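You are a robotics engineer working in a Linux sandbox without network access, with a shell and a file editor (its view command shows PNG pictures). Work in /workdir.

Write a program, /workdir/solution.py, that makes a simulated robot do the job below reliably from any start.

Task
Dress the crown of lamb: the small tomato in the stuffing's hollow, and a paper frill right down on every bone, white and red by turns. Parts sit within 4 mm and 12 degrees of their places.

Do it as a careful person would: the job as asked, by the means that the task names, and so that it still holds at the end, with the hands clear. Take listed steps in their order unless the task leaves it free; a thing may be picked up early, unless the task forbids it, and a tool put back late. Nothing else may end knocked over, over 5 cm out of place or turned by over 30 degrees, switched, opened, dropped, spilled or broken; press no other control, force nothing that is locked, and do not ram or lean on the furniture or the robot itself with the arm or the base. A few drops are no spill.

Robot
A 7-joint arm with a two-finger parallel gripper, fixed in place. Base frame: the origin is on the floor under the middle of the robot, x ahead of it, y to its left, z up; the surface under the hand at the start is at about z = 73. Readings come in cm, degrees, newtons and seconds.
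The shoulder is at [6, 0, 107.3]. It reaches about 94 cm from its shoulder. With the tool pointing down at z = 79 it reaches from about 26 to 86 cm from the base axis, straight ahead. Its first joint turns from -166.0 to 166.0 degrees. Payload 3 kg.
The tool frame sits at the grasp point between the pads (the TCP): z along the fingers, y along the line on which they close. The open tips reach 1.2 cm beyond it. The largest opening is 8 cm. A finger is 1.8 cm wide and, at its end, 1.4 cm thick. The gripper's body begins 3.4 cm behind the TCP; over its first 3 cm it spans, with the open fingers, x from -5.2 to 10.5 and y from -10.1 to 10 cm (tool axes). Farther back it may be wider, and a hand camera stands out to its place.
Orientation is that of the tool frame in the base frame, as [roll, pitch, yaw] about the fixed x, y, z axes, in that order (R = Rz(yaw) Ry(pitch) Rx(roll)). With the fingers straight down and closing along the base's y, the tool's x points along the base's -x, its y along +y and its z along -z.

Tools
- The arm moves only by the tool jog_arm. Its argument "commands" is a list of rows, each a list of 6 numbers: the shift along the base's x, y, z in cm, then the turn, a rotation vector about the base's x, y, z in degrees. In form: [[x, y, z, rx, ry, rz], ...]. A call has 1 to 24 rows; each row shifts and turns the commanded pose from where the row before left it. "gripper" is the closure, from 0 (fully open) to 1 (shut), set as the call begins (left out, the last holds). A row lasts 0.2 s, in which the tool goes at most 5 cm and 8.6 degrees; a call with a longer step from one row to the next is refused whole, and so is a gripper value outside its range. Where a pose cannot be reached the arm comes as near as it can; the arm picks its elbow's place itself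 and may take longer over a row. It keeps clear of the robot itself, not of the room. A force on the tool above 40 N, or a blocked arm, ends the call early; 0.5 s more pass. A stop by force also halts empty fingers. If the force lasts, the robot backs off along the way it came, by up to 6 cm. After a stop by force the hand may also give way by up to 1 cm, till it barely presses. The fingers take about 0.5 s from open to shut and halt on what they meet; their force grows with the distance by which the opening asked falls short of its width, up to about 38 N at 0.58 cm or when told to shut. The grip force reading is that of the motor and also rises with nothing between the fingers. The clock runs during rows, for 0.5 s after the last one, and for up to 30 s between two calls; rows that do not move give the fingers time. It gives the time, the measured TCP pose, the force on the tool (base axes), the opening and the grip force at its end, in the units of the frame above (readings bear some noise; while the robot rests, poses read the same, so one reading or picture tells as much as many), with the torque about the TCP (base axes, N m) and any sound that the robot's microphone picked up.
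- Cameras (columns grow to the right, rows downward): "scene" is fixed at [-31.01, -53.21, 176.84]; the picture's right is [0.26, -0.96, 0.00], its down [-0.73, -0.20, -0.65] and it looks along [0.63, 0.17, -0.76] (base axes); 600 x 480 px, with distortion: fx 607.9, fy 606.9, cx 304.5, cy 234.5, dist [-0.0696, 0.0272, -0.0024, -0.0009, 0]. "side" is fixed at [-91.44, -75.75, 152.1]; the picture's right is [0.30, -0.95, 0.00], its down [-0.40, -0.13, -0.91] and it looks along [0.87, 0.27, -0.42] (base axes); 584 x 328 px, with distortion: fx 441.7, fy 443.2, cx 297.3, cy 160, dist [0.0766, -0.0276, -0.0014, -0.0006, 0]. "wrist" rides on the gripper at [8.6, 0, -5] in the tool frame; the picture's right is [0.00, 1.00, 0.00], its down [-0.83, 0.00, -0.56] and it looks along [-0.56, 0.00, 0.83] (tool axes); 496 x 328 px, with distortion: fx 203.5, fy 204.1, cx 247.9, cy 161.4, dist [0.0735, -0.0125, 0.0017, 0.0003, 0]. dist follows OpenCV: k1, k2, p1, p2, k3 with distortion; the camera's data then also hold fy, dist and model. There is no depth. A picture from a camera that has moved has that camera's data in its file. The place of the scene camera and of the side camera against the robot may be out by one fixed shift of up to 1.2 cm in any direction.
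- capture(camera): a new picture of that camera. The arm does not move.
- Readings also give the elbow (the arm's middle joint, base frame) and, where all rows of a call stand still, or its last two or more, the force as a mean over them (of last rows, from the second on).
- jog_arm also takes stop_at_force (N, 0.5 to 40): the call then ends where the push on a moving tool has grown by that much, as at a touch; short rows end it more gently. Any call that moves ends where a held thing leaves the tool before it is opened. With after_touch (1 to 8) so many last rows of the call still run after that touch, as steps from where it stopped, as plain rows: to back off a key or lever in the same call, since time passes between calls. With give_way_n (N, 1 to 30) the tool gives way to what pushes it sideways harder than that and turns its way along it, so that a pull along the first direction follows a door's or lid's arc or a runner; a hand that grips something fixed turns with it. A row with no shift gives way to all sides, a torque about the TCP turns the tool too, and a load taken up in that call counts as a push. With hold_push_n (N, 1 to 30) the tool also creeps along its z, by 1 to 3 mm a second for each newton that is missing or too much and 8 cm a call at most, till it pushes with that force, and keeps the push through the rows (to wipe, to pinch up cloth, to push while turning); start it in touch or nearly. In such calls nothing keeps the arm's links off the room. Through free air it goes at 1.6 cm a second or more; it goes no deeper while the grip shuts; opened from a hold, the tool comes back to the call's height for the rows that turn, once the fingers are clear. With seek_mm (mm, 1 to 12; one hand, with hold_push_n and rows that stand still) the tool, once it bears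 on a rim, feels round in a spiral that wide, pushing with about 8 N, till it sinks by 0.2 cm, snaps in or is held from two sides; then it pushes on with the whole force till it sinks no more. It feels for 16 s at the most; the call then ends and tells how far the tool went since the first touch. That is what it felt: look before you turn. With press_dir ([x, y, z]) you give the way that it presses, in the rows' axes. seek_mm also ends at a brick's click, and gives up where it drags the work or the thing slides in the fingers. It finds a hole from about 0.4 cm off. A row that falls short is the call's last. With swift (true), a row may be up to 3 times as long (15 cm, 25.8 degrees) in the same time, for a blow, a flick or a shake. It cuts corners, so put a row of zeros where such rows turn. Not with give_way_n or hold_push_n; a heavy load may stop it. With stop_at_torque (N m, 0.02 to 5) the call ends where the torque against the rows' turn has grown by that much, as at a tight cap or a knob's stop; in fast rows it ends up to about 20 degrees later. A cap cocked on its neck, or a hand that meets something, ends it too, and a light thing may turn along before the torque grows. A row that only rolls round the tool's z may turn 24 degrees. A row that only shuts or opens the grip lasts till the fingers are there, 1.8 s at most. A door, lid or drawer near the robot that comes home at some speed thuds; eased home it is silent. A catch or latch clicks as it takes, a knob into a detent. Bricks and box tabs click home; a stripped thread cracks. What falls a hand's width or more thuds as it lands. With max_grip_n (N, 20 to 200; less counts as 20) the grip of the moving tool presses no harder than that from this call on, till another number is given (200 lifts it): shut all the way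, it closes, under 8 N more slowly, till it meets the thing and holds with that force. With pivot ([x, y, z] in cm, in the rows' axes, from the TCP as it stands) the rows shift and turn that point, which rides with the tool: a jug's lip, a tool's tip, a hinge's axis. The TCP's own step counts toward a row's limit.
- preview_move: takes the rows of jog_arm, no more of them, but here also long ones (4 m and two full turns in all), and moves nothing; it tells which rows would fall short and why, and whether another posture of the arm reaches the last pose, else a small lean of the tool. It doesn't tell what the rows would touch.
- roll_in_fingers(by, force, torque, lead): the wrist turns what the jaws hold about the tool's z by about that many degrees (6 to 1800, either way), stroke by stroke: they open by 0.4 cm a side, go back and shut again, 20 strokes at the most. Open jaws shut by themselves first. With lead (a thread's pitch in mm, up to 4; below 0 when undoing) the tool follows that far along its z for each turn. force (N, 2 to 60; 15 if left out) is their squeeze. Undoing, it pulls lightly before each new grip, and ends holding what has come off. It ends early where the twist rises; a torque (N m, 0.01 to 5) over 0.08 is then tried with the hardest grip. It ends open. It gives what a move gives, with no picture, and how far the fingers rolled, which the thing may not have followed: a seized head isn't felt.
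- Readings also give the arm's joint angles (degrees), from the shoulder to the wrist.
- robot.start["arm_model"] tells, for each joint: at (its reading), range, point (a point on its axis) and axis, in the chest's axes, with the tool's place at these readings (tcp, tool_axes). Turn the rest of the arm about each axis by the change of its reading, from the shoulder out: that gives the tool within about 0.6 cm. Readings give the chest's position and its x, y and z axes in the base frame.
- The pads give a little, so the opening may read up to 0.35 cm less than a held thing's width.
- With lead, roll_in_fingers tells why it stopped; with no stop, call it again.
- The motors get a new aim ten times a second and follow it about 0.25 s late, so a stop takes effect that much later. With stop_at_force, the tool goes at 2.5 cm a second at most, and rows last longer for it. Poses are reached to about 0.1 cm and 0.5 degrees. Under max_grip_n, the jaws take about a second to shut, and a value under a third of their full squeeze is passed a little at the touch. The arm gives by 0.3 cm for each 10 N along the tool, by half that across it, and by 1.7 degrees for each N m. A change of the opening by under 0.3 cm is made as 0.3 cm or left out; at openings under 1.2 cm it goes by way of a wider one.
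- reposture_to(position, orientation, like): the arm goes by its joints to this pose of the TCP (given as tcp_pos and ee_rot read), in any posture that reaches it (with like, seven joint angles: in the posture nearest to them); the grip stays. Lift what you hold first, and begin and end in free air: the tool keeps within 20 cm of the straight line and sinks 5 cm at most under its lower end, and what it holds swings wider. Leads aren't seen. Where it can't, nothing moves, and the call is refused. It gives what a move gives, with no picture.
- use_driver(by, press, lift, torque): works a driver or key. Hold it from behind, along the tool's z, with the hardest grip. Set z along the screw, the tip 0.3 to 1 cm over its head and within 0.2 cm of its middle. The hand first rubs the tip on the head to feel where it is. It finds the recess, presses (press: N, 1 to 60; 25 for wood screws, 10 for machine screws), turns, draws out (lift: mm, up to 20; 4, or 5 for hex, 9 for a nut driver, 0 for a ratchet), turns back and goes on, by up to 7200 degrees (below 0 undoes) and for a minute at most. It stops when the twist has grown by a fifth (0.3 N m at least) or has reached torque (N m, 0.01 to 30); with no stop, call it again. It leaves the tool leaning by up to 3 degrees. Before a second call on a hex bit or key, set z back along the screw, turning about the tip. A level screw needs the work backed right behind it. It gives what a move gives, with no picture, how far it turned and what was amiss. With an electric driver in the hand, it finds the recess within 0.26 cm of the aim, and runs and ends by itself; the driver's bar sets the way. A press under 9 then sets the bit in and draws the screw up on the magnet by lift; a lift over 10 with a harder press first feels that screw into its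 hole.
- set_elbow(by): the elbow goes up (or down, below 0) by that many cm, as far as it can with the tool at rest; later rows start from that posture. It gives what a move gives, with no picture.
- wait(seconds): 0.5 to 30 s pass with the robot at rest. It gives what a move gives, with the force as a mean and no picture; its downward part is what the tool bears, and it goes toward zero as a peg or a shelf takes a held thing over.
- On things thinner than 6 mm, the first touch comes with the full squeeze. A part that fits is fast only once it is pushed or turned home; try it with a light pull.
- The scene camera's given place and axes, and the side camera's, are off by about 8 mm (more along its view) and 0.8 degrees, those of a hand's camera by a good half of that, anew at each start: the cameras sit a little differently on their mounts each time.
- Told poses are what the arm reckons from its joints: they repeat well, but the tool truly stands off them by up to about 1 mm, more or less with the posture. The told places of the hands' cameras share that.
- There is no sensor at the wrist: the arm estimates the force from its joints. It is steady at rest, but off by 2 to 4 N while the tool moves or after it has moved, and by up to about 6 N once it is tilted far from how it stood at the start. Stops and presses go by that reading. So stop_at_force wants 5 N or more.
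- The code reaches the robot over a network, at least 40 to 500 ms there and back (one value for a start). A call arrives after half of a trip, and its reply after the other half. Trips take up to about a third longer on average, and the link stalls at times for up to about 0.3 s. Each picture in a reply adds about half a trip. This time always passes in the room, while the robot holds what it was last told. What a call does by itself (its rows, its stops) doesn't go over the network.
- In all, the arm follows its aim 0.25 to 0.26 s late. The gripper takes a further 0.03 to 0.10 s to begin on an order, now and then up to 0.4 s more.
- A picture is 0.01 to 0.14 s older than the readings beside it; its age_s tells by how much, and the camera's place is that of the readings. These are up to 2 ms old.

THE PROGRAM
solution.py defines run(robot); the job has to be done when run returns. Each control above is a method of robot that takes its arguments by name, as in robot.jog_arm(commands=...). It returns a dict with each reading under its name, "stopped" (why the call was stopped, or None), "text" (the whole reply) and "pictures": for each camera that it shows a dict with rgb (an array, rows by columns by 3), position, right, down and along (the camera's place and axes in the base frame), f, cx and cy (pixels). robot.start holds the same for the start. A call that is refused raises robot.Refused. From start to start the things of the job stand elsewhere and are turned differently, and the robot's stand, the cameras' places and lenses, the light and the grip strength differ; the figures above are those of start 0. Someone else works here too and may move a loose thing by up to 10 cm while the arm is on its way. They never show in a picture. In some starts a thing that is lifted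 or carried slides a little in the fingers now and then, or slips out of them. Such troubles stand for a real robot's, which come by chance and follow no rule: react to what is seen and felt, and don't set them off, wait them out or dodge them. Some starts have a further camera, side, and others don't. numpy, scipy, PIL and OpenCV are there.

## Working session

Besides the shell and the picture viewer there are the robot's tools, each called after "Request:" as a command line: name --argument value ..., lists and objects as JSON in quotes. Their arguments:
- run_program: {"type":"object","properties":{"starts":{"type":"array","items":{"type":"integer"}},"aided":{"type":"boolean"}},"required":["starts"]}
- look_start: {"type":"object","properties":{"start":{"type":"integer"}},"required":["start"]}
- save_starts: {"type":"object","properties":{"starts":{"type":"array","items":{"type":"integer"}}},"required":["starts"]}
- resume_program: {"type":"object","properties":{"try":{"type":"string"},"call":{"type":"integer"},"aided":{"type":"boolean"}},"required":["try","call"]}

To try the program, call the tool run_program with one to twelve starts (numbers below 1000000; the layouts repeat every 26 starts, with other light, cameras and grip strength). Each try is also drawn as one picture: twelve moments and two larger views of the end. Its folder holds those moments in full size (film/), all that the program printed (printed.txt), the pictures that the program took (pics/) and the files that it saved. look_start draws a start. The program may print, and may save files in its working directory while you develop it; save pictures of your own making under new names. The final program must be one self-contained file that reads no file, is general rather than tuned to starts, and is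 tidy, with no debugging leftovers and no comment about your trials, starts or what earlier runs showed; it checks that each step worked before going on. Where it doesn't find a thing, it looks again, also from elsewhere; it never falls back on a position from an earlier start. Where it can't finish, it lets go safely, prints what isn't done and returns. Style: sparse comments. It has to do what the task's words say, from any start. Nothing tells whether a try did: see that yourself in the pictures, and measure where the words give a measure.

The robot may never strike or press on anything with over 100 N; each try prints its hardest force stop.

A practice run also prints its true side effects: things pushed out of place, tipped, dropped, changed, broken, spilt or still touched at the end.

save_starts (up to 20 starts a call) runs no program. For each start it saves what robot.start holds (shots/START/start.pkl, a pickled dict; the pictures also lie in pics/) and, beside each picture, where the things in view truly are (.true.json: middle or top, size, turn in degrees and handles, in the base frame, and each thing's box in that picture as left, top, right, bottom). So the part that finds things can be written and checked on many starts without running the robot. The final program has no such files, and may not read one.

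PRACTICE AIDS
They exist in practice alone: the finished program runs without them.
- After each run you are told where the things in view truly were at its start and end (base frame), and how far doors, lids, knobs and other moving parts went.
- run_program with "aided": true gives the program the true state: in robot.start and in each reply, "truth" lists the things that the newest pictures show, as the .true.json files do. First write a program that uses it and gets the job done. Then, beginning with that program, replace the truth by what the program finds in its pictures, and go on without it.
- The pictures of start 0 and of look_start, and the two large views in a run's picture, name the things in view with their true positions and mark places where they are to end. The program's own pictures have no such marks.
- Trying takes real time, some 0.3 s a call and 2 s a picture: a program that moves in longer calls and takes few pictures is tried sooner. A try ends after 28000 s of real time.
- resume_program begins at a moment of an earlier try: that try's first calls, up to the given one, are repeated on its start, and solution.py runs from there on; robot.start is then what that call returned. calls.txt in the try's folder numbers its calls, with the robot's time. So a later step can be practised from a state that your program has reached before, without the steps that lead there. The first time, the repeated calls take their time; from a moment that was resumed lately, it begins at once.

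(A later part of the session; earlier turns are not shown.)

Request:
run_program --starts '[20,18,23]' --aided true

```text
start 20: the program crashed; ended at 30 s after 15 calls; force stops 0; side effects: none; picture: runs/014_start20/film.png
truly, at the start (base frame, cm): paper frill middle [24.8, 46.8, 75.4], turned 40.0 degrees; paper frill middle [36.4, 67.1, 76.4], turned 136.0 degrees; paper frill middle [32.4, 54.8, 76.4], turned 136.0 degrees; paper frill middle [40.4, 63.2, 76.4], turned 136.0 degrees; paper frill middle [37.0, 36.8, 75.4], turned -75.0 degrees; paper frill middle [43.3, 59.0, 76.4], turned 76.0 degrees; paper frill middle [19.2, 60.1, 75.4], turned 132.0 degrees; paper frill middle [26.5, 66.3, 75.4], turned -169.0 degrees; paper frill middle [36.4, 59.0, 76.4], turned 136.0 degrees; paper frill middle [44.4, 67.4, 76.4], turned 136.0 degrees; paper frill middle [40.5, 55.2, 76.4], turned 136.0 degrees; paper frill middle [48.5, 63.5, 76.4], turned 136.0 degrees; small tomato middle [71.9, 32.3, 74.8], turned 153.0 degrees
truly, at the end (base frame, cm): paper frill middle [24.8, 46.8, 75.4], turned 40.0 degrees; paper frill middle [36.4, 67.1, 76.4], turned 136.0 degrees; paper frill middle [32.4, 54.8, 76.4], turned 136.0 degrees; paper frill middle [40.4, 63.2, 76.4], turned 136.0 degrees; paper frill middle [37.0, 36.8, 75.4], turned -75.0 degrees; paper frill middle [43.3, 59.0, 76.4], turned 76.0 degrees; paper frill middle [19.2, 60.1, 75.4], turned 132.0 degrees; paper frill middle [26.5, 66.3, 75.4], turned -169.0 degrees; paper frill middle [36.4, 59.0, 76.4], turned 136.0 degrees; paper frill middle [44.4, 67.4, 76.4], turned 136.0 degrees; paper frill middle [40.5, 55.2, 76.4], turned 136.0 degrees; paper frill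 middle [48.5, 63.5, 76.4], turned 136.0 degrees; small tomato middle [71.9, 32.3, 74.8], turned 153.0 degrees; lamb crown roast middle [54.8, 43.5, 80.5], turned -45.0 degrees; serving platter middle [54.8, 43.5, 74.0], turned 135.0 degrees; frill board middle [38.4, 61.1, 74.3], turned -44.0 degrees
Traceback (most recent call last):
  File "solution.py", line 1006, in run
    for v in sc.tour(8):
             ~~~~~~~^^^
  File "solution.py", line 985, in tour
    gain = cover @ need / need.sum() - 0.0003 * abs(joints - self.arm.joints).max(1) - 0.05 * strain(joints)
           ~~~~~~^~~~~~
ValueError: matmul: Input operand 1 has a mismatch in its core dimension 0, with gufunc signature (n?,k),(k,m?)->(n?,m?) (size 503 is different from 0)

start 18: the program crashed; ended at 22 s after 12 calls; force stops 0; side effects: none; picture: runs/014_start18/film.png
truly, at the start (base frame, cm): paper frill middle [61.8, -15.7, 76.4], turned 45.0 degrees; paper frill middle [70.0, -23.9, 76.4], turned 45.0 degrees; paper frill middle [51.1, -12.6, 75.4], turned -172.0 degrees; paper frill middle [66.0, -27.9, 76.4], turned 45.0 degrees; paper frill middle [48.9, -21.6, 75.4], turned -148.0 degrees; paper frill middle [62.1, -31.8, 76.4], turned 45.0 degrees; paper frill middle [64.0, -18.9, 76.4], turned 132.0 degrees; paper frill middle [67.9, -13.1, 75.4], turned -127.0 degrees; paper frill middle [61.9, -23.8, 76.4], turned 45.0 degrees; paper frill middle [70.1, -32.0, 76.4], turned 45.0 degrees; paper frill middle [58.0, -27.7, 76.4], turned 45.0 degrees; paper frill middle [66.2, -35.9, 76.4], turned 45.0 degrees; small tomato middle [21.5, -40.0, 74.8], turned -63.0 degrees; lamb crown roast middle [47.0, -44.2, 80.5], turned -135.0 degrees; serving platter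 middle [47.0, -44.2, 74.0], turned 45.0 degrees; frill board middle [64.0, -25.8, 74.3], turned -135.0 degrees
truly, at the end (base frame, cm): paper frill middle [61.8, -15.7, 76.4], turned 45.0 degrees; paper frill middle [70.0, -23.9, 76.4], turned 45.0 degrees; paper frill middle [51.1, -12.6, 75.4], turned -172.0 degrees; paper frill middle [66.0, -27.9, 76.4], turned 45.0 degrees; paper frill middle [48.9, -21.6, 75.4], turned -148.0 degrees; paper frill middle [62.1, -31.8, 76.4], turned 45.0 degrees; paper frill middle [64.0, -18.9, 76.4], turned 132.0 degrees; paper frill middle [67.9, -13.1, 75.4], turned -127.0 degrees; paper frill middle [61.9, -23.8, 76.4], turned 45.0 degrees; paper frill middle [70.1, -32.0, 76.4], turned 45.0 degrees; paper frill middle [58.0, -27.7, 76.4], turned 45.0 degrees; paper frill middle [66.2, -35.9, 76.4], turned 45.0 degrees; small tomato middle [21.5, -40.0, 74.8], turned -63.0 degrees; lamb crown roast middle [47.0, -44.2, 80.5], turned -135.0 degrees; serving platter middle [47.0, -44.2, 74.0], turned 45.0 degrees; crown roast leaflet middle [64.3, -63.3, 86.3], turned -135.0 degrees
Traceback (most recent call last):
  File "solution.py", line 1006, in run
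    for v in sc.tour(8):
             ~~~~~~~^^^
  File "solution.py", line 985, in tour
    gain = cover @ need / need.sum() - 0.0003 * abs(joints - self.arm.joints).max(1) - 0.05 * strain(joints)
           ~~~~~~^~~~~~
ValueError: matmul: Input operand 1 has a mismatch in its core dimension 0, with gufunc signature (n?,k),(k,m?)->(n?,m?) (size 500 is different from 0)

start 23: the program crashed; ended at 19 s after 12 calls; force stops 0; side effects: none; picture: runs/014_start23/film.png
truly, at the start (base frame, cm): paper frill middle [56.1, 27.7, 76.4], turned 90.0 degrees; paper frill middle [62.9, 35.5, 75.4], turned 67.0 degrees; paper frill middle [56.1, 22.1, 76.4], turned 90.0 degrees; paper frill middle [67.7, 22.2, 76.4], turned 90.0 degrees; paper frill middle [46.5, 6.6, 75.4], turned 44.0 degrees; paper frill middle [68.2, 15.4, 76.4], turned -164.0 degrees; paper frill middle [54.9, 33.9, 75.4], turned -103.0 degrees; paper frill middle [80.0, 32.8, 75.4], turned -170.0 degrees; paper frill middle [61.9, 22.2, 76.4], turned 90.0 degrees; paper frill middle [73.5, 22.2, 76.4], turned 90.0 degrees; paper frill middle [62.1, 11.7, 75.0], turned -2.0 degrees; paper frill middle [73.5, 16.6, 76.4], turned 90.0 degrees; small tomato middle [62.7, -21.3, 74.8], turned 101.0 degrees; lamb crown roast middle [64.5, -3.0, 80.5], turned -90.0 degrees; serving platter middle [64.5, -3.0, 74.0], turned 90.0 degrees
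truly, at the end (base frame, cm): paper frill middle [56.1, 27.7, 76.4], turned 90.0 degrees; paper frill middle [62.9, 35.5, 75.4], turned 67.0 degrees; paper frill middle [56.1, 22.1, 76.4], turned 90.0 degrees; paper frill middle [67.7, 22.2, 76.4], turned 90.0 degrees; paper frill middle [46.5, 6.6, 75.4], turned 44.0 degrees; paper frill middle [68.2, 15.4, 76.4], turned -164.0 degrees; paper frill middle [54.9, 33.9, 75.4], turned -103.0 degrees; paper frill middle [80.0, 32.8, 75.4], turned -170.0 degrees; paper frill middle [61.9, 22.2, 76.4], turned 90.0 degrees; paper frill middle [73.5, 22.2, 76.4], turned 90.0 degrees; paper frill middle [62.1, 11.7, 75.0], turned -2.0 degrees; paper frill middle [73.5, 16.6, 76.4], turned 90.0 degrees; small tomato middle [62.7, -21.3, 74.8], turned 101.0 degrees; lamb crown roast middle [64.5, -3.0, 80.5], turned -90.0 degrees; serving platter middle [64.5, -3.0, 74.0], turned 90.0 degrees; crown roast leaflet middle [89.4, 4.6, 86.3], turned -89.0 degrees
Traceback (most recent call last):
  File "solution.py", line 1006, in run
    for v in sc.tour(8):
             ~~~~~~~^^^
  File "solution.py", line 985, in tour
    gain = cover @ need / need.sum() - 0.0003 * abs(joints - self.arm.joints).max(1) - 0.05 * strain(joints)
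           ~~~~~~^~~~~~
ValueError: matmul: Input operand 1 has a mismatch in its core dimension 0, with gufunc signature (n?,k),(k,m?)->(n?,m?) (size 521 is different from 0)
```

```bash
cd /workdir && wc -l src/*.py dev/*.py *.py && cat src/a_geom.py src/b_view.py
```

```text
    91 src/a_geom.py
   123 src/b_view.py
   144 src/c_crown.py
   163 src/d_things.py
    98 src/e_room.py
    77 src/f_chain.py
    83 src/g_space.py
    97 src/h_arm.py
   112 src/i_scene.py
    31 dev/base.py
    30 dev/cam.py
    45 dev/collect.py
    28 dev/devbase.py
    13 dev/spy.py
    10 dev/survey.py
    15 dev/wall.py
     5 build.py
    35 data.py
    26 lay.py
     3 lib.py
     9 mont.py
  1011 solution.py
     6 t_col.py
    14 t_crown.py
    19 t_fr.py
    14 t_room.py
    12 t_room2.py
    19 t_shape.py
     7 t_x.py
  2340 total
"""Dress a crown of lamb: the tomato into the hollow, then white and red frills on alternate bones.

Lengths are in cm and angles in degrees, in the base frame unless said otherwise.
"""
import cv2
import numpy as np
from scipy import ndimage as ndi
from scipy.spatial.distance import cdist
from scipy.spatial.transform import Rotation

TABLE = 73.0
UP = np.array([0.0, 0.0, 1.0])

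# Sizes of the things; heights are over the table.
PLATTER_RADIUS, PLATTER_RIM = 13.0, 2.0
BONE_RING, BONE_TOP, BONE_LEAN, BONE_RADIUS = 8.35, 14.32, 16.0, 0.46
FRILL_LENGTH, TUBE_RADIUS, HEAD_RADIUS, HEAD_AT, SEAT_DEPTH = 4.8, 0.78, 1.28, 4.0, 3.05
TOMATO_RADIUS, TOMATO_MIDDLE, HOLLOW = 2.25, 1.8, 9.1
BOARD_HALF, BOARD_TOP, PEG_TOP = np.array([11.5, 8.25]), 1.0, 2.6
PEG_GRID = np.array([[x, y] for x in (-8.7, -2.9, 2.9, 8.7) for y in (-5.6, 0.0, 5.6)])
CLUTTER_HEIGHT = 17.0

# The hand as boxes in the tool frame, by lowest and highest corner; a finger's y counts from its pad.
FINGER_BOXES = np.array([[[-0.9, 0.0, -0.9], [0.9, 1.45, 1.2]], [[-0.95, 0.3, -1.6], [0.95, 1.9, -0.9]],
                         [[-1.0, 0.6, -2.3], [1.0, 2.3, -1.6]], [[-1.1, 0.8, -4.2], [1.1, 2.65, -2.3]]])
HAND_BOXES = np.array([[[-2.1, -10.2, -5.5], [2.1, 10.2, -3.4]], [[-3.0, -10.3, -11.0], [3.0, 10.3, -5.0]],
                       [[-5.3, -1.6, -8.3], [-2.9, 1.6, -4.5]], [[7.5, -1.3, -8.5], [11.1, 1.3, -5.0]],
                       [[3.0, -1.0, -10.0], [8.3, 1.0, -7.0]], [[-4.2, -9.0, -16.0], [4.2, 10.5, -11.0]]])

# Pixels by which each colour seems to spread past its true border.
EDGE_BLEED = {'white': 0.5, 'red': -0.55, 'tomato': 0.0}


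class Trouble(Exception):
    """A step could not be done."""


def norm(v):
    return np.sqrt(np.einsum('...i,...i', v, v))


def unit(v):
    v = np.asarray(v, float)
    return v / np.maximum(norm(v), 1e-9)[..., None]


def level(azimuth):
    a = np.radians(azimuth)
    return np.stack([np.cos(a), np.sin(a), np.zeros_like(a)], -1)


def bearing(v):
    return np.degrees(np.arctan2(v[..., 1], v[..., 0]))


def wrap(angle):
    return (angle + 180) % 360 - 180


def turn(rotvec):
    rotvec = np.asarray(rotvec, float)
    flat = Rotation.from_rotvec(rotvec.reshape(-1, 3), degrees=True).as_matrix()
    return flat.reshape(rotvec.shape + (3,))


def turn_between(start, end):
    """Rotation vector that takes one orientation to another."""
    delta = end @ np.swapaxes(start, -1, -2)
    flat = Rotation.from_matrix(delta.reshape(-1, 3, 3)).as_rotvec(degrees=True)
    return flat.reshape(delta.shape[:-1])


def frame(z, x_hint):
    z, x = np.broadcast_arrays(unit(z), np.asarray(x_hint, float))
    x = unit(x - z * (x * z).sum(-1, keepdims=True))
    return np.stack([x, np.cross(z, x), z], -1)


def square_to(axis, angles):
    """Unit vectors at right angles to an axis."""
    axes = frame(axis, UP if abs(axis[2]) < 0.9 else [1.0, 0.0, 0.0])
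    return level(angles) @ axes.T


def corners(boxes):
    return boxes[..., np.array(list(np.ndindex(2, 2, 2))), np.arange(3)]


def finger_corners(gap):
    one = corners(FINGER_BOXES) + [0, gap / 2, 0]
    return np.concatenate([one, one * [1, -1, 1]])


def sample(image, uv):
    """Bilinear look-up at pixel coordinates of any shape."""
    flat = np.asarray(uv, np.float32).reshape(-1, 2)
    count = len(flat)
    flat = np.pad(flat, ((0, -count % 1024), (0, 0))).reshape(-1, 1024, 2)
    out = cv2.remap(image, flat, None, cv2.INTER_LINEAR, borderMode=cv2.BORDER_REPLICATE)
    return out.reshape((-1,) + image.shape[2:])[:count].reshape(np.shape(uv)[:-1] + image.shape[2:])


def blur(image, sigma):
    return cv2.GaussianBlur(np.asarray(image, np.float32), (0, 0), sigma)


class View:
    """A picture, its camera and its colour maps."""

    def __init__(self, picture):
        self.rgb = np.asarray(picture['rgb'])[..., :3]
        self.size = np.array(self.rgb.shape[1::-1])
        self.told_at = np.array(picture['position'], float)
        axes = np.column_stack([picture['right'], picture['down'], picture['along']])
        self.told_axes = Rotation.from_matrix(axes).as_matrix()
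        self.focal = np.array([picture['f'], picture.get('fy', picture['f'])], float)
        self.middle = np.array([picture['cx'], picture['cy']], float)
        self.dist = np.array(picture.get('dist', np.zeros(5)), float)
        self.correct(np.zeros(6))
        log = np.log(blur(self.rgb, 0.8) + 6)
        self.light = log.mean(-1)
        self.warm = log[..., 0] - log[..., 2]
        self.red = log[..., 0] - log[..., 1]
        self.shade = blur(np.sqrt(self.rgb), 0.7)
        self.hidden = np.zeros(self.light.shape, np.float32)

    def sort_colours(self, wood):
        """Maps from -1 to 1 that tell red, white and orange things from the wood, whose warmth is given."""
        crimson = 2 * self.red - self.warm
        reddish = cv2.dilate(crimson, np.ones((5, 5))) > 0.4
        upper = cv2.morphologyEx(np.where(reddish, 0, blur(self.warm, 2)), cv2.MORPH_CLOSE, np.ones((61, 61)))
        plain = np.clip(np.where(reddish, upper, self.warm) * 128, 0, 255).astype(np.uint8)
        ground = np.clip(np.minimum(blur(upper, 4), cv2.medianBlur(plain, 81) / 128 + 0.07), wood - 0.22, wood + 0.1)
        self.tints = {'red': (crimson - 0.5) / 0.3, 'white': np.float32(ground - 0.22 - self.warm) / 0.13,
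                      'tomato': (self.red - 0.4 * wood - 0.5) / 0.25}
        self.colours = {name: np.clip(tint, -1, 1) for name, tint in self.tints.items()}
        self.wood = np.float32((self.warm > wood - 0.22) & (self.colours['white'] < 0) & ~reddish)
        self.rough = np.clip(blur(abs(self.light - blur(self.light, 2.5)), 1.5) / 0.035 - 1, -1, 1)

    def correct(self, mount):
        self.at = self.told_at + self.told_axes @ mount[:3]
        self.axes = self.told_axes @ turn(mount[3:])

    def project(self, points):
        local = (np.asarray(points, float) - self.at) @ self.axes
        depth = np.maximum(local[..., 2], 0.5)
        x, y = np.clip(local[..., 0] / depth, -1.6, 1.6), np.clip(local[..., 1] / depth, -1.2, 1.2)
        k1, k2, p1, p2, k3 = self.dist
        r = x * x + y * y
        gain = 1 + r * (k1 + r * (k2 + r * k3))
        u = x * gain + 2 * p1 * x * y + p2 * (r + 2 * x * x)
        v = y * gain + p1 * (r + 2 * y * y) + 2 * p2 * x * y
        return np.where(local[..., 2:] > 0.5, np.stack([u, v], -1) * self.focal + self.middle, -99.0)

    def shows(self, uv):
        inside = (uv >= 1).all(-1) & (uv <= self.size - 2).all(-1)
        return inside & (sample(self.hidden, uv) < 0.5)

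    def rays(self, uv):
        uv = np.asarray(uv, float)
        matrix = np.array([[self.focal[0], 0, self.middle[0]], [0, self.focal[1], self.middle[1]], [0, 0, 1]])
        flat = cv2.undistortPoints(uv.reshape(-1, 1, 2), matrix, self.dist).reshape(uv.shape)
        return unit(np.concatenate([flat, np.ones(uv.shape[:-1] + (1,))], -1) @ self.axes.T)

    def on_level(self, uv, height):
        rays = self.rays(uv)
        return self.at + rays * ((height - self.at[2]) / np.minimum(rays[..., 2], -1e-3))[..., None]

    def hide(self, shapes, margin):
        """Mark the pixels that convex shapes cover."""
        for shape in shapes:
            hull = cv2.convexHull(np.round(self.project(shape)).astype(np.int32))
            cv2.fillConvexPoly(self.hidden, hull, 1.0)
            cv2.polylines(self.hidden, [hull], True, 1.0, 2 * margin)

    def across(self, points, normals):
        """Pixels of outline points, the outward direction there, and pixels to the cm."""
        uv = self.project(points)
        step = (self.project(points + 0.02 * normals) - uv) / 0.02
        return uv, unit(step), norm(step)


def strongest_edges(view, points, normals, reach):
    """Near each outline point the strongest edge: its pixel, the outward direction and a weight."""
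    uv, out, scale = view.across(points, normals)
    steps = np.linspace(-1, 1, 33)
    line = uv[:, None] + (np.maximum(reach * scale, 1.5)[:, None] * steps)[..., None] * out[:, None]
    half = 0.5 * out[:, None]
    strength = norm(sample(view.shade, line + half) - sample(view.shade, line - half))
    best = np.argmax(strength * np.exp(-0.5 * steps ** 2), 1)
    usable = view.shows(line).all(1) & (best > 0) & (best < len(steps) - 1)
    return line[np.arange(len(uv)), best], out, usable * np.minimum(strength.max(1), 1)


def fit_outline(outline, values, views, reaches, prior, edges=strongest_edges):
    """Move values till outline(values, view) lies on the edges; also gives the share of points that agree."""
    for reach in reaches:
        found = [edges(view, *outline(values, view), reach) for view in views]
        weights = np.concatenate([weight for _, _, weight in found])

        def misses(trial):
            parts = [((view.project(outline(trial, view)[0]) - uv) * out).sum(1)
                     for view, (uv, out, _) in zip(views, found)]
            return np.concatenate(parts + [prior(trial)])

        miss = misses(values)
        slope = np.column_stack([(misses(values + nudge) - miss) / 0.01 for nudge in 0.01 * np.eye(len(values))])
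        step, trust = np.zeros(len(values)), np.ones(len(miss))
        for spread in np.array([8, 4, 2, 1, 1, 1]) * max(0.6, 3 * reach):
            left = (miss + slope @ step)[:len(weights)]
            trust[:len(weights)] = weights / (1 + (left / spread) ** 2)
            step = -np.linalg.solve(slope.T * trust @ slope + 1e-3 * np.eye(len(values)), slope.T * trust @ miss)
        values = values + step
    return values, (weights * (abs(left) < 1)).mean()
```

```bash
cd /workdir && cat src/c_crown.py src/d_things.py
```

```text
def spot_crown(view):
    """Rough place of the crown: a pale ring on darker wood, with brown meat and yellow stuffing in it."""
    x, y = np.meshgrid(np.arange(-30.0, 95), np.arange(-90.0, 91))
    spots = np.stack([x, y, np.full(x.shape, TABLE)], -1).reshape(-1, 3)
    spots = spots[(norm(spots[:, :2]) > 30) & (norm(spots[:, :2]) < 95)]
    spots = spots[view.shows(view.project(spots + 6 * UP))]
    if not len(spots):
        return None, 0.0
    toward = bearing(view.at - spots)[:, None]

    def ring(image, radius, height, angles):
        return sample(image, view.project(spots[:, None] + radius * level(toward + angles) + height * UP))

    front, around = np.arange(-100, 101, 12.5), np.arange(0, 360, 30)
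    rim = ring(view.warm, 11.6, PLATTER_RIM, front)
    outside = ring(view.warm, 16.5, 0, front)
    meat = ring(view.warm, 7.5, 4.5, front * 0.6)
    yellow = view.warm - 2 * view.red
    stuffing = np.concatenate([ring(yellow, radius, 10, around) for radius in (1.5, 3.5)], 1)
    parts = [np.clip((outside - rim) / 0.4, -1, 1).mean(1), np.clip((meat - rim) / 0.4, -1, 1).mean(1),
             np.clip((stuffing.mean(1) - ring(yellow, 7.5, 4.5, front * 0.6).mean(1)) / 0.5, -1, 1)]
    score = np.min(parts, 0) + np.mean(parts, 0)
    best = np.argmax(score)
    near = (score > score[best] - 0.1) & (norm(spots - spots[best]) < 4)
    return spots[near].mean(0), score[best] / 2


class Crown:
    """The roast with its twelve bones, and the platter under it."""

    def __init__(self, values):
        self.values = np.array(values[:5], float)
        self.middle, self.platter = np.append(values[:2], TABLE), np.append(values[3:5], TABLE)
        self.outward = level(values[2] + 30.0 * np.arange(12))
        lean = np.radians(BONE_LEAN)
        self.axes = np.sin(lean) * self.outward + np.cos(lean) * UP
        self.tips = self.middle + BONE_RING * self.outward + BONE_TOP * UP
        self.seats = self.tips - SEAT_DEPTH * self.axes
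        self.hollow = self.middle + (HOLLOW + TOMATO_MIDDLE) * UP

    def balls(self):
        bones = self.tips[:, None] - np.arange(0.15, 5, 0.7)[:, None] * self.axes[:, None]
        around = level(np.arange(0.0, 360, 15))
        rim = self.platter + (PLATTER_RADIUS - 0.35) * level(np.arange(0.0, 360, 3)) + (PLATTER_RIM - 0.35) * UP
        parts = [(bones.reshape(-1, 3), 0.52), (self.middle + 5.3 * around + 4.0 * UP, 3.6),
                 (self.middle + 5.0 * around + 7.7 * UP, 2.6), (rim, 0.4)]
        return np.concatenate([centres for centres, _ in parts]), np.concatenate([[r] * len(c) for c, r in parts])

    def distance(self, points):
        """Distance from the platter's dish and from the stuffing."""
        radius, height = norm((points - self.platter)[..., :2]), points[..., 2] - TABLE
        dish = np.clip(PLATTER_RIM - 0.4 * (PLATTER_RADIUS - radius), 0.7, PLATTER_RIM)
        return np.minimum(np.maximum(radius - PLATTER_RADIUS, height - dish), np.maximum(radius - 6, height - 10))

    def hides(self, eye, points):
        """Whether the roast's body stands between the eye and each point."""
        rays = eye - points
        rise = np.maximum(rays[..., 2], 1e-3)
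        hidden = np.zeros(rise.shape, bool)
        for height, radius in ((3, 8.4), (5, 8.6), (7, 8.0), (9, 7.4), (10.5, 7.2)):
            share = (TABLE + height - points[..., 2]) / rise
            hidden |= (share > 0) & (norm((points + share[..., None] * rays - self.middle)[..., :2]) < radius)
        return hidden

    def bone_outline(self, eye, bones=slice(None)):
        tips, axes = self.tips[bones], self.axes[bones]
        side = unit(np.cross(axes, tips - eye))
        over = np.cross(side, axes)
        points, normals = [], []
        for depth in np.linspace(0.5, 3.5, 6):
            for normal in (side, -side):
                points.append(tips - depth * axes + BONE_RADIUS * normal)
                normals.append(normal)
        for angle in (-0.5, 0, 0.5):
            normals.append(np.cos(angle) * over + np.sin(angle) * side)
            points.append(tips + 0.33 * normals[-1])
        return np.concatenate(points), np.concatenate(normals)

    def outline(self, eye, bones=slice(None)):
        points, normals = self.bone_outline(eye, bones)
        around = level(np.arange(0.0, 360, 6))
        rim = self.platter + PLATTER_RADIUS * around + PLATTER_RIM * UP
        return np.concatenate([points, rim]), np.concatenate([normals, around])


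def find_platter(views, near, reach):
    """Middle of the pale disc, and how well it stands out."""
    around = level(np.arange(0.0, 360, 10))
    for step in (reach / 10, 0.25):
        spots = near + step * np.array([[x, y, 0] for x in range(-10, 11) for y in range(-10, 11)])
        total = count = 0
        for view in views:
            inner, outer = (view.project(spots[:, None] + (PLATTER_RADIUS + shift) * around + PLATTER_RIM * UP)
                            for shift in (-0.4 - step, 0.4 + step))
            seen = view.shows(inner) & view.shows(outer)
            contrast = np.clip((sample(view.warm, outer) - sample(view.warm, inner)) / 0.3, -1, 1)
            total, count = total + (seen * contrast).sum(1), count + seen.sum(1)
        score = total / (count + 6)
        near = spots[np.argmax(score)]
    return near, score.max()


def find_bones(views, platter, bones=slice(None), phases=np.arange(0, 30, 1.5), offset=np.zeros(2)):
    """The turn of the crown at which most edges run along its bones."""
    def strength(crown):
        total = 0
        for view in views:
            uv, out, scale = view.across(*crown.bone_outline(view.at, bones))
            step = 0.2 * scale[:, None] * out
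            change = norm(sample(view.shade, uv + step) - sample(view.shade, uv - step))
            total += (np.minimum(change, 3) * view.shows(uv)).sum()
        return total

    shifts = [np.array([x, y]) for x in (-0.4, 0, 0.4) for y in (-0.4, 0, 0.4)]
    return max((Crown([*(platter[:2] + offset + shift), phase, *platter[:2]]) for phase in phases for shift in shifts),
               key=strength)


def calibrate(views, platter):
    """Fit the crown and the mount of the hand's camera together, beginning with the platter's rim."""
    def outline(values, view, bones=slice(None)):
        view.correct(values[5:])
        return Crown(values).outline(view.at, bones)

    def prior(values):
        return values[5:] * 1.5

    values = np.concatenate([platter[:2], [0], platter[:2], np.zeros(6)])
    values, _ = fit_outline(lambda values, view: outline(values, view, slice(0)), values, views, (1, 0.7, 0.4, 0.3), prior)
    for view in views:
        view.correct(values[5:])
    values[:5] = find_bones(views, np.append(values[3:5], TABLE)).values
    values, share = fit_outline(outline, values, views, (0.45, 0.3, 0.3, 0.2, 0.12), prior)
    for view in views:
        view.correct(values[5:])
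    return Crown(values), values[5:], share


def wood_warmth(views, crown):
    ring = crown.platter + np.array([15.0, 17, 19])[:, None, None] * level(np.arange(0.0, 360, 5))
    values = [sample(view.warm, uv)[view.shows(uv)] for view in views for uv in [view.project(ring)]]
    return float(np.percentile(np.concatenate(values), 55))


def colour_edges(colour):
    """An edge finder for the border of a thing of this colour."""
    def edges(view, points, normals, reach):
        uv, out, scale = view.across(points, normals)
        steps = np.linspace(-1, 1, 33)
        line = uv[:, None] + (np.maximum(reach * scale, 2)[:, None] * steps)[..., None] * out[:, None]
        tint, half = np.clip(view.tints[colour], -2.5, 2.5), 0.8 * out[:, None]
        fall = sample(tint, line - half) - sample(tint, line + half)
        best = np.argmax(fall * np.exp(-0.5 * steps ** 2), 1)
        edge = line[np.arange(len(uv)), best]
        inner, outer = (sample(view.colours[colour], edge + shift * out) for shift in (-2.5, 2.5))
        usable = view.shows(line).all(1) & (best > 0) & (best < len(steps) - 1)
        return edge - EDGE_BLEED[colour] * out, out, usable * np.clip(np.minimum(inner + 0.3, 0.5 - outer), 0, 1)
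    return edges


def spheroid_outline(middle, axis, radius, half_height, eye, count):
    normals = square_to(unit(middle - eye), np.arange(count) * 360 / count)
    stretched = radius ** 2 * normals + (half_height ** 2 - radius ** 2) * np.outer(normals @ axis, axis)
    return middle + stretched / np.sqrt((stretched * normals).sum(1))[:, None], normals


class Frill:
    """A paper tube with a ruffled head; the axis runs from the open foot to the head."""

    def __init__(self, colour, head, axis):
        self.colour, self.head, self.axis = colour, np.array(head, float), unit(axis)
        self.foot = self.head - HEAD_AT * self.axis
        self.middle = self.at(FRILL_LENGTH / 2)
        self.upright = self.axis[2] > 0.97

    def at(self, height):
        return self.foot + np.multiply.outer(height, self.axis)

    def balls(self):
        rim = self.at(HEAD_AT + 0.1) + 0.62 * square_to(self.axis, np.arange(0.0, 360, 45))
        return np.concatenate([self.at(np.array([0.5, 1.3, 2.1, 2.9])), rim]), np.repeat([0.85, 0.72], [4, 8])

    def outline(self, eye):
        side = unit(np.cross(self.axis, self.middle - eye))
        over = np.cross(side, self.axis)
        points, normals = map(list, spheroid_outline(self.at(3.92), self.axis, 1.21, 0.96, eye, 20))
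        for normal in (side, -side):
            points += list(self.at(np.linspace(0.3, 2.7, 6)) + TUBE_RADIUS * normal)
            normals += [normal] * 6
        away = -np.sign(self.axis @ (eye - self.foot)) * np.sign(over @ (self.foot - eye))
        for angle in np.linspace(-0.9, 0.9, 5):
            spoke = away * np.cos(angle) * over + np.sin(angle) * side
            rim = np.cross(np.cross(self.axis, spoke), self.foot - eye)
            points.append(self.at(0.1) + TUBE_RADIUS * spoke)
            normals.append(unit(rim) * np.sign(rim @ (spoke - self.axis)))
        return np.array(points), np.array(normals)

    def inside(self):
        """Points well within the head, and within the tube."""
        head = self.at(3.85) + np.vstack([0.7 * square_to(self.axis, np.arange(0.0, 360, 45)), 0.4 * self.axis])
        tube = self.at(np.linspace(0.5, 2.5, 4))[:, None] + 0.4 * square_to(self.axis, np.arange(0.0, 360, 120))
        return head, tube.reshape(-1, 3)

    def fitted(self, views, reaches, stiffness=0.02):
        sides = square_to(self.axis, np.array([0.0, 90]))

        def moved(values):
            return Frill(self.colour, self.head + values[:3], self.axis + values[3:] @ sides / HEAD_AT)

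        values, share = fit_outline(lambda values, view: moved(values).outline(view.at), np.zeros(5), views, reaches,
                                    lambda values: values * [1, 1, 1, stiffness * 50, stiffness * 50],
                                    colour_edges(self.colour))
        return moved(values), share


class Tomato:
    colour = 'tomato'

    def __init__(self, middle):
        self.middle = np.array(middle, float)

    def balls(self):
        return self.middle + 0.5 * level(np.arange(0.0, 360, 60)), np.full(6, 1.85)

    def outline(self, eye):
        return spheroid_outline(self.middle, UP, TOMATO_RADIUS, TOMATO_MIDDLE, eye, 32)

    def inside(self):
        return [self.middle + 1.5 * level(np.arange(0.0, 360, 30))]

    def fitted(self, views, reaches):
        values, share = fit_outline(lambda values, view: Tomato(values).outline(view.at), self.middle, views, reaches,
                                    lambda values: values - self.middle, colour_edges(self.colour))
        return Tomato(values), share


def showing(thing, views, crown):
    """The views in which the whole thing should be seen."""
    points = np.concatenate(thing.inside())
    return [view for view in views
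            if view.shows(view.project(points)).all() and not crown.hides(view.at, points).any()]


def filled(thing, view):
    """From -1 to 1: how well the thing's place in the view is filled with its colour."""
    return min(sample(view.colours[thing.colour], view.project(part)).mean() for part in thing.inside())


def blobs(views, crown, spots, maps, radius):
    """Spots at which a ball of this radius shows in the maps of all views, the best first."""
    total, count = np.zeros(len(spots)), np.zeros(len(spots))
    for view, image in zip(views, maps):
        live = np.flatnonzero(count - total < 3)
        uv = view.project(spots[live])
        seen = view.shows(uv) & ~crown.hides(view.at, spots[live])
        live, uv = live[seen], uv[seen]
        pixels = radius * view.focal[0] / ((spots[live] - view.at) @ view.axes[:, 2])
        sizes = 3 * 1.4 ** np.arange(8)
        layers = np.stack([sample(blur(image, size * 0.45), uv) for size in sizes])
        total[live] += layers[abs(np.log(pixels / sizes[:, None])).argmin(0), np.arange(len(live))]
        count[live] += 1
    score = np.where((count >= 2) & (count - total < 3), total / (count + 0.7), -1)
    spots, score = spots[score > 0.3], score[score > 0.3]
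    found = []
    while len(spots) and len(found) < 40:
        found.append(spots[np.argmax(score)])
        far = norm(spots - found[-1]) > 1.6 * radius
        spots, score = spots[far], score[far]
    return found


def all_directions(count):
    index = np.arange(count) + 0.5
    height = 1 - 2 * index / count
    return level(137.508 * index) * np.sqrt(1 - height ** 2)[:, None] + np.outer(height, UP)


def frill_at(colour, head, views, crown):
    """The frill that best explains a head seen at this place, and how well it does."""
    axes = all_directions(500)
    axes = axes[(head[2] - HEAD_AT * axes[:, 2] > TABLE - 0.7) & (axes[:, 2] > -0.5)]
    tube = head - np.linspace(1.4, 3.7, 5)[:, None] * axes[:, None]
    total = 0
    for view in views:
        uv = view.project(tube)
        seen = view.shows(uv) & ~crown.hides(view.at, tube)
        total = total + (seen * (sample(blur(view.colours[colour], 2), uv) - 0.7)).mean(1)
    frill = Frill(colour, head, axes[np.argmax(total)])
    views = showing(frill, views, crown)
    if len(views) < 2:
        return frill, 0
    frill, share = frill.fitted(views, (0.7, 0.5, 0.35, 0.25))
    fill = np.mean([filled(frill, view) for view in views])
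    return frill, share * (fill > 0.6)


def find_frills(colour, views, crown, spots):
    maps = [np.minimum(view.colours[colour], view.rough if colour == 'white' else 1) for view in views]
    tried = [frill_at(colour, head, views, crown) for head in blobs(views, crown, spots, maps, HEAD_RADIUS)]
    found = []
    for frill, share in sorted(tried, key=lambda pair: -pair[1]):
        frill.share = share
        if share > 0.15 and all(norm(frill.middle - other.middle) > 1.5 and norm(frill.head - other.head) > 2 for other in found):
            found.append(frill)
    return found
```

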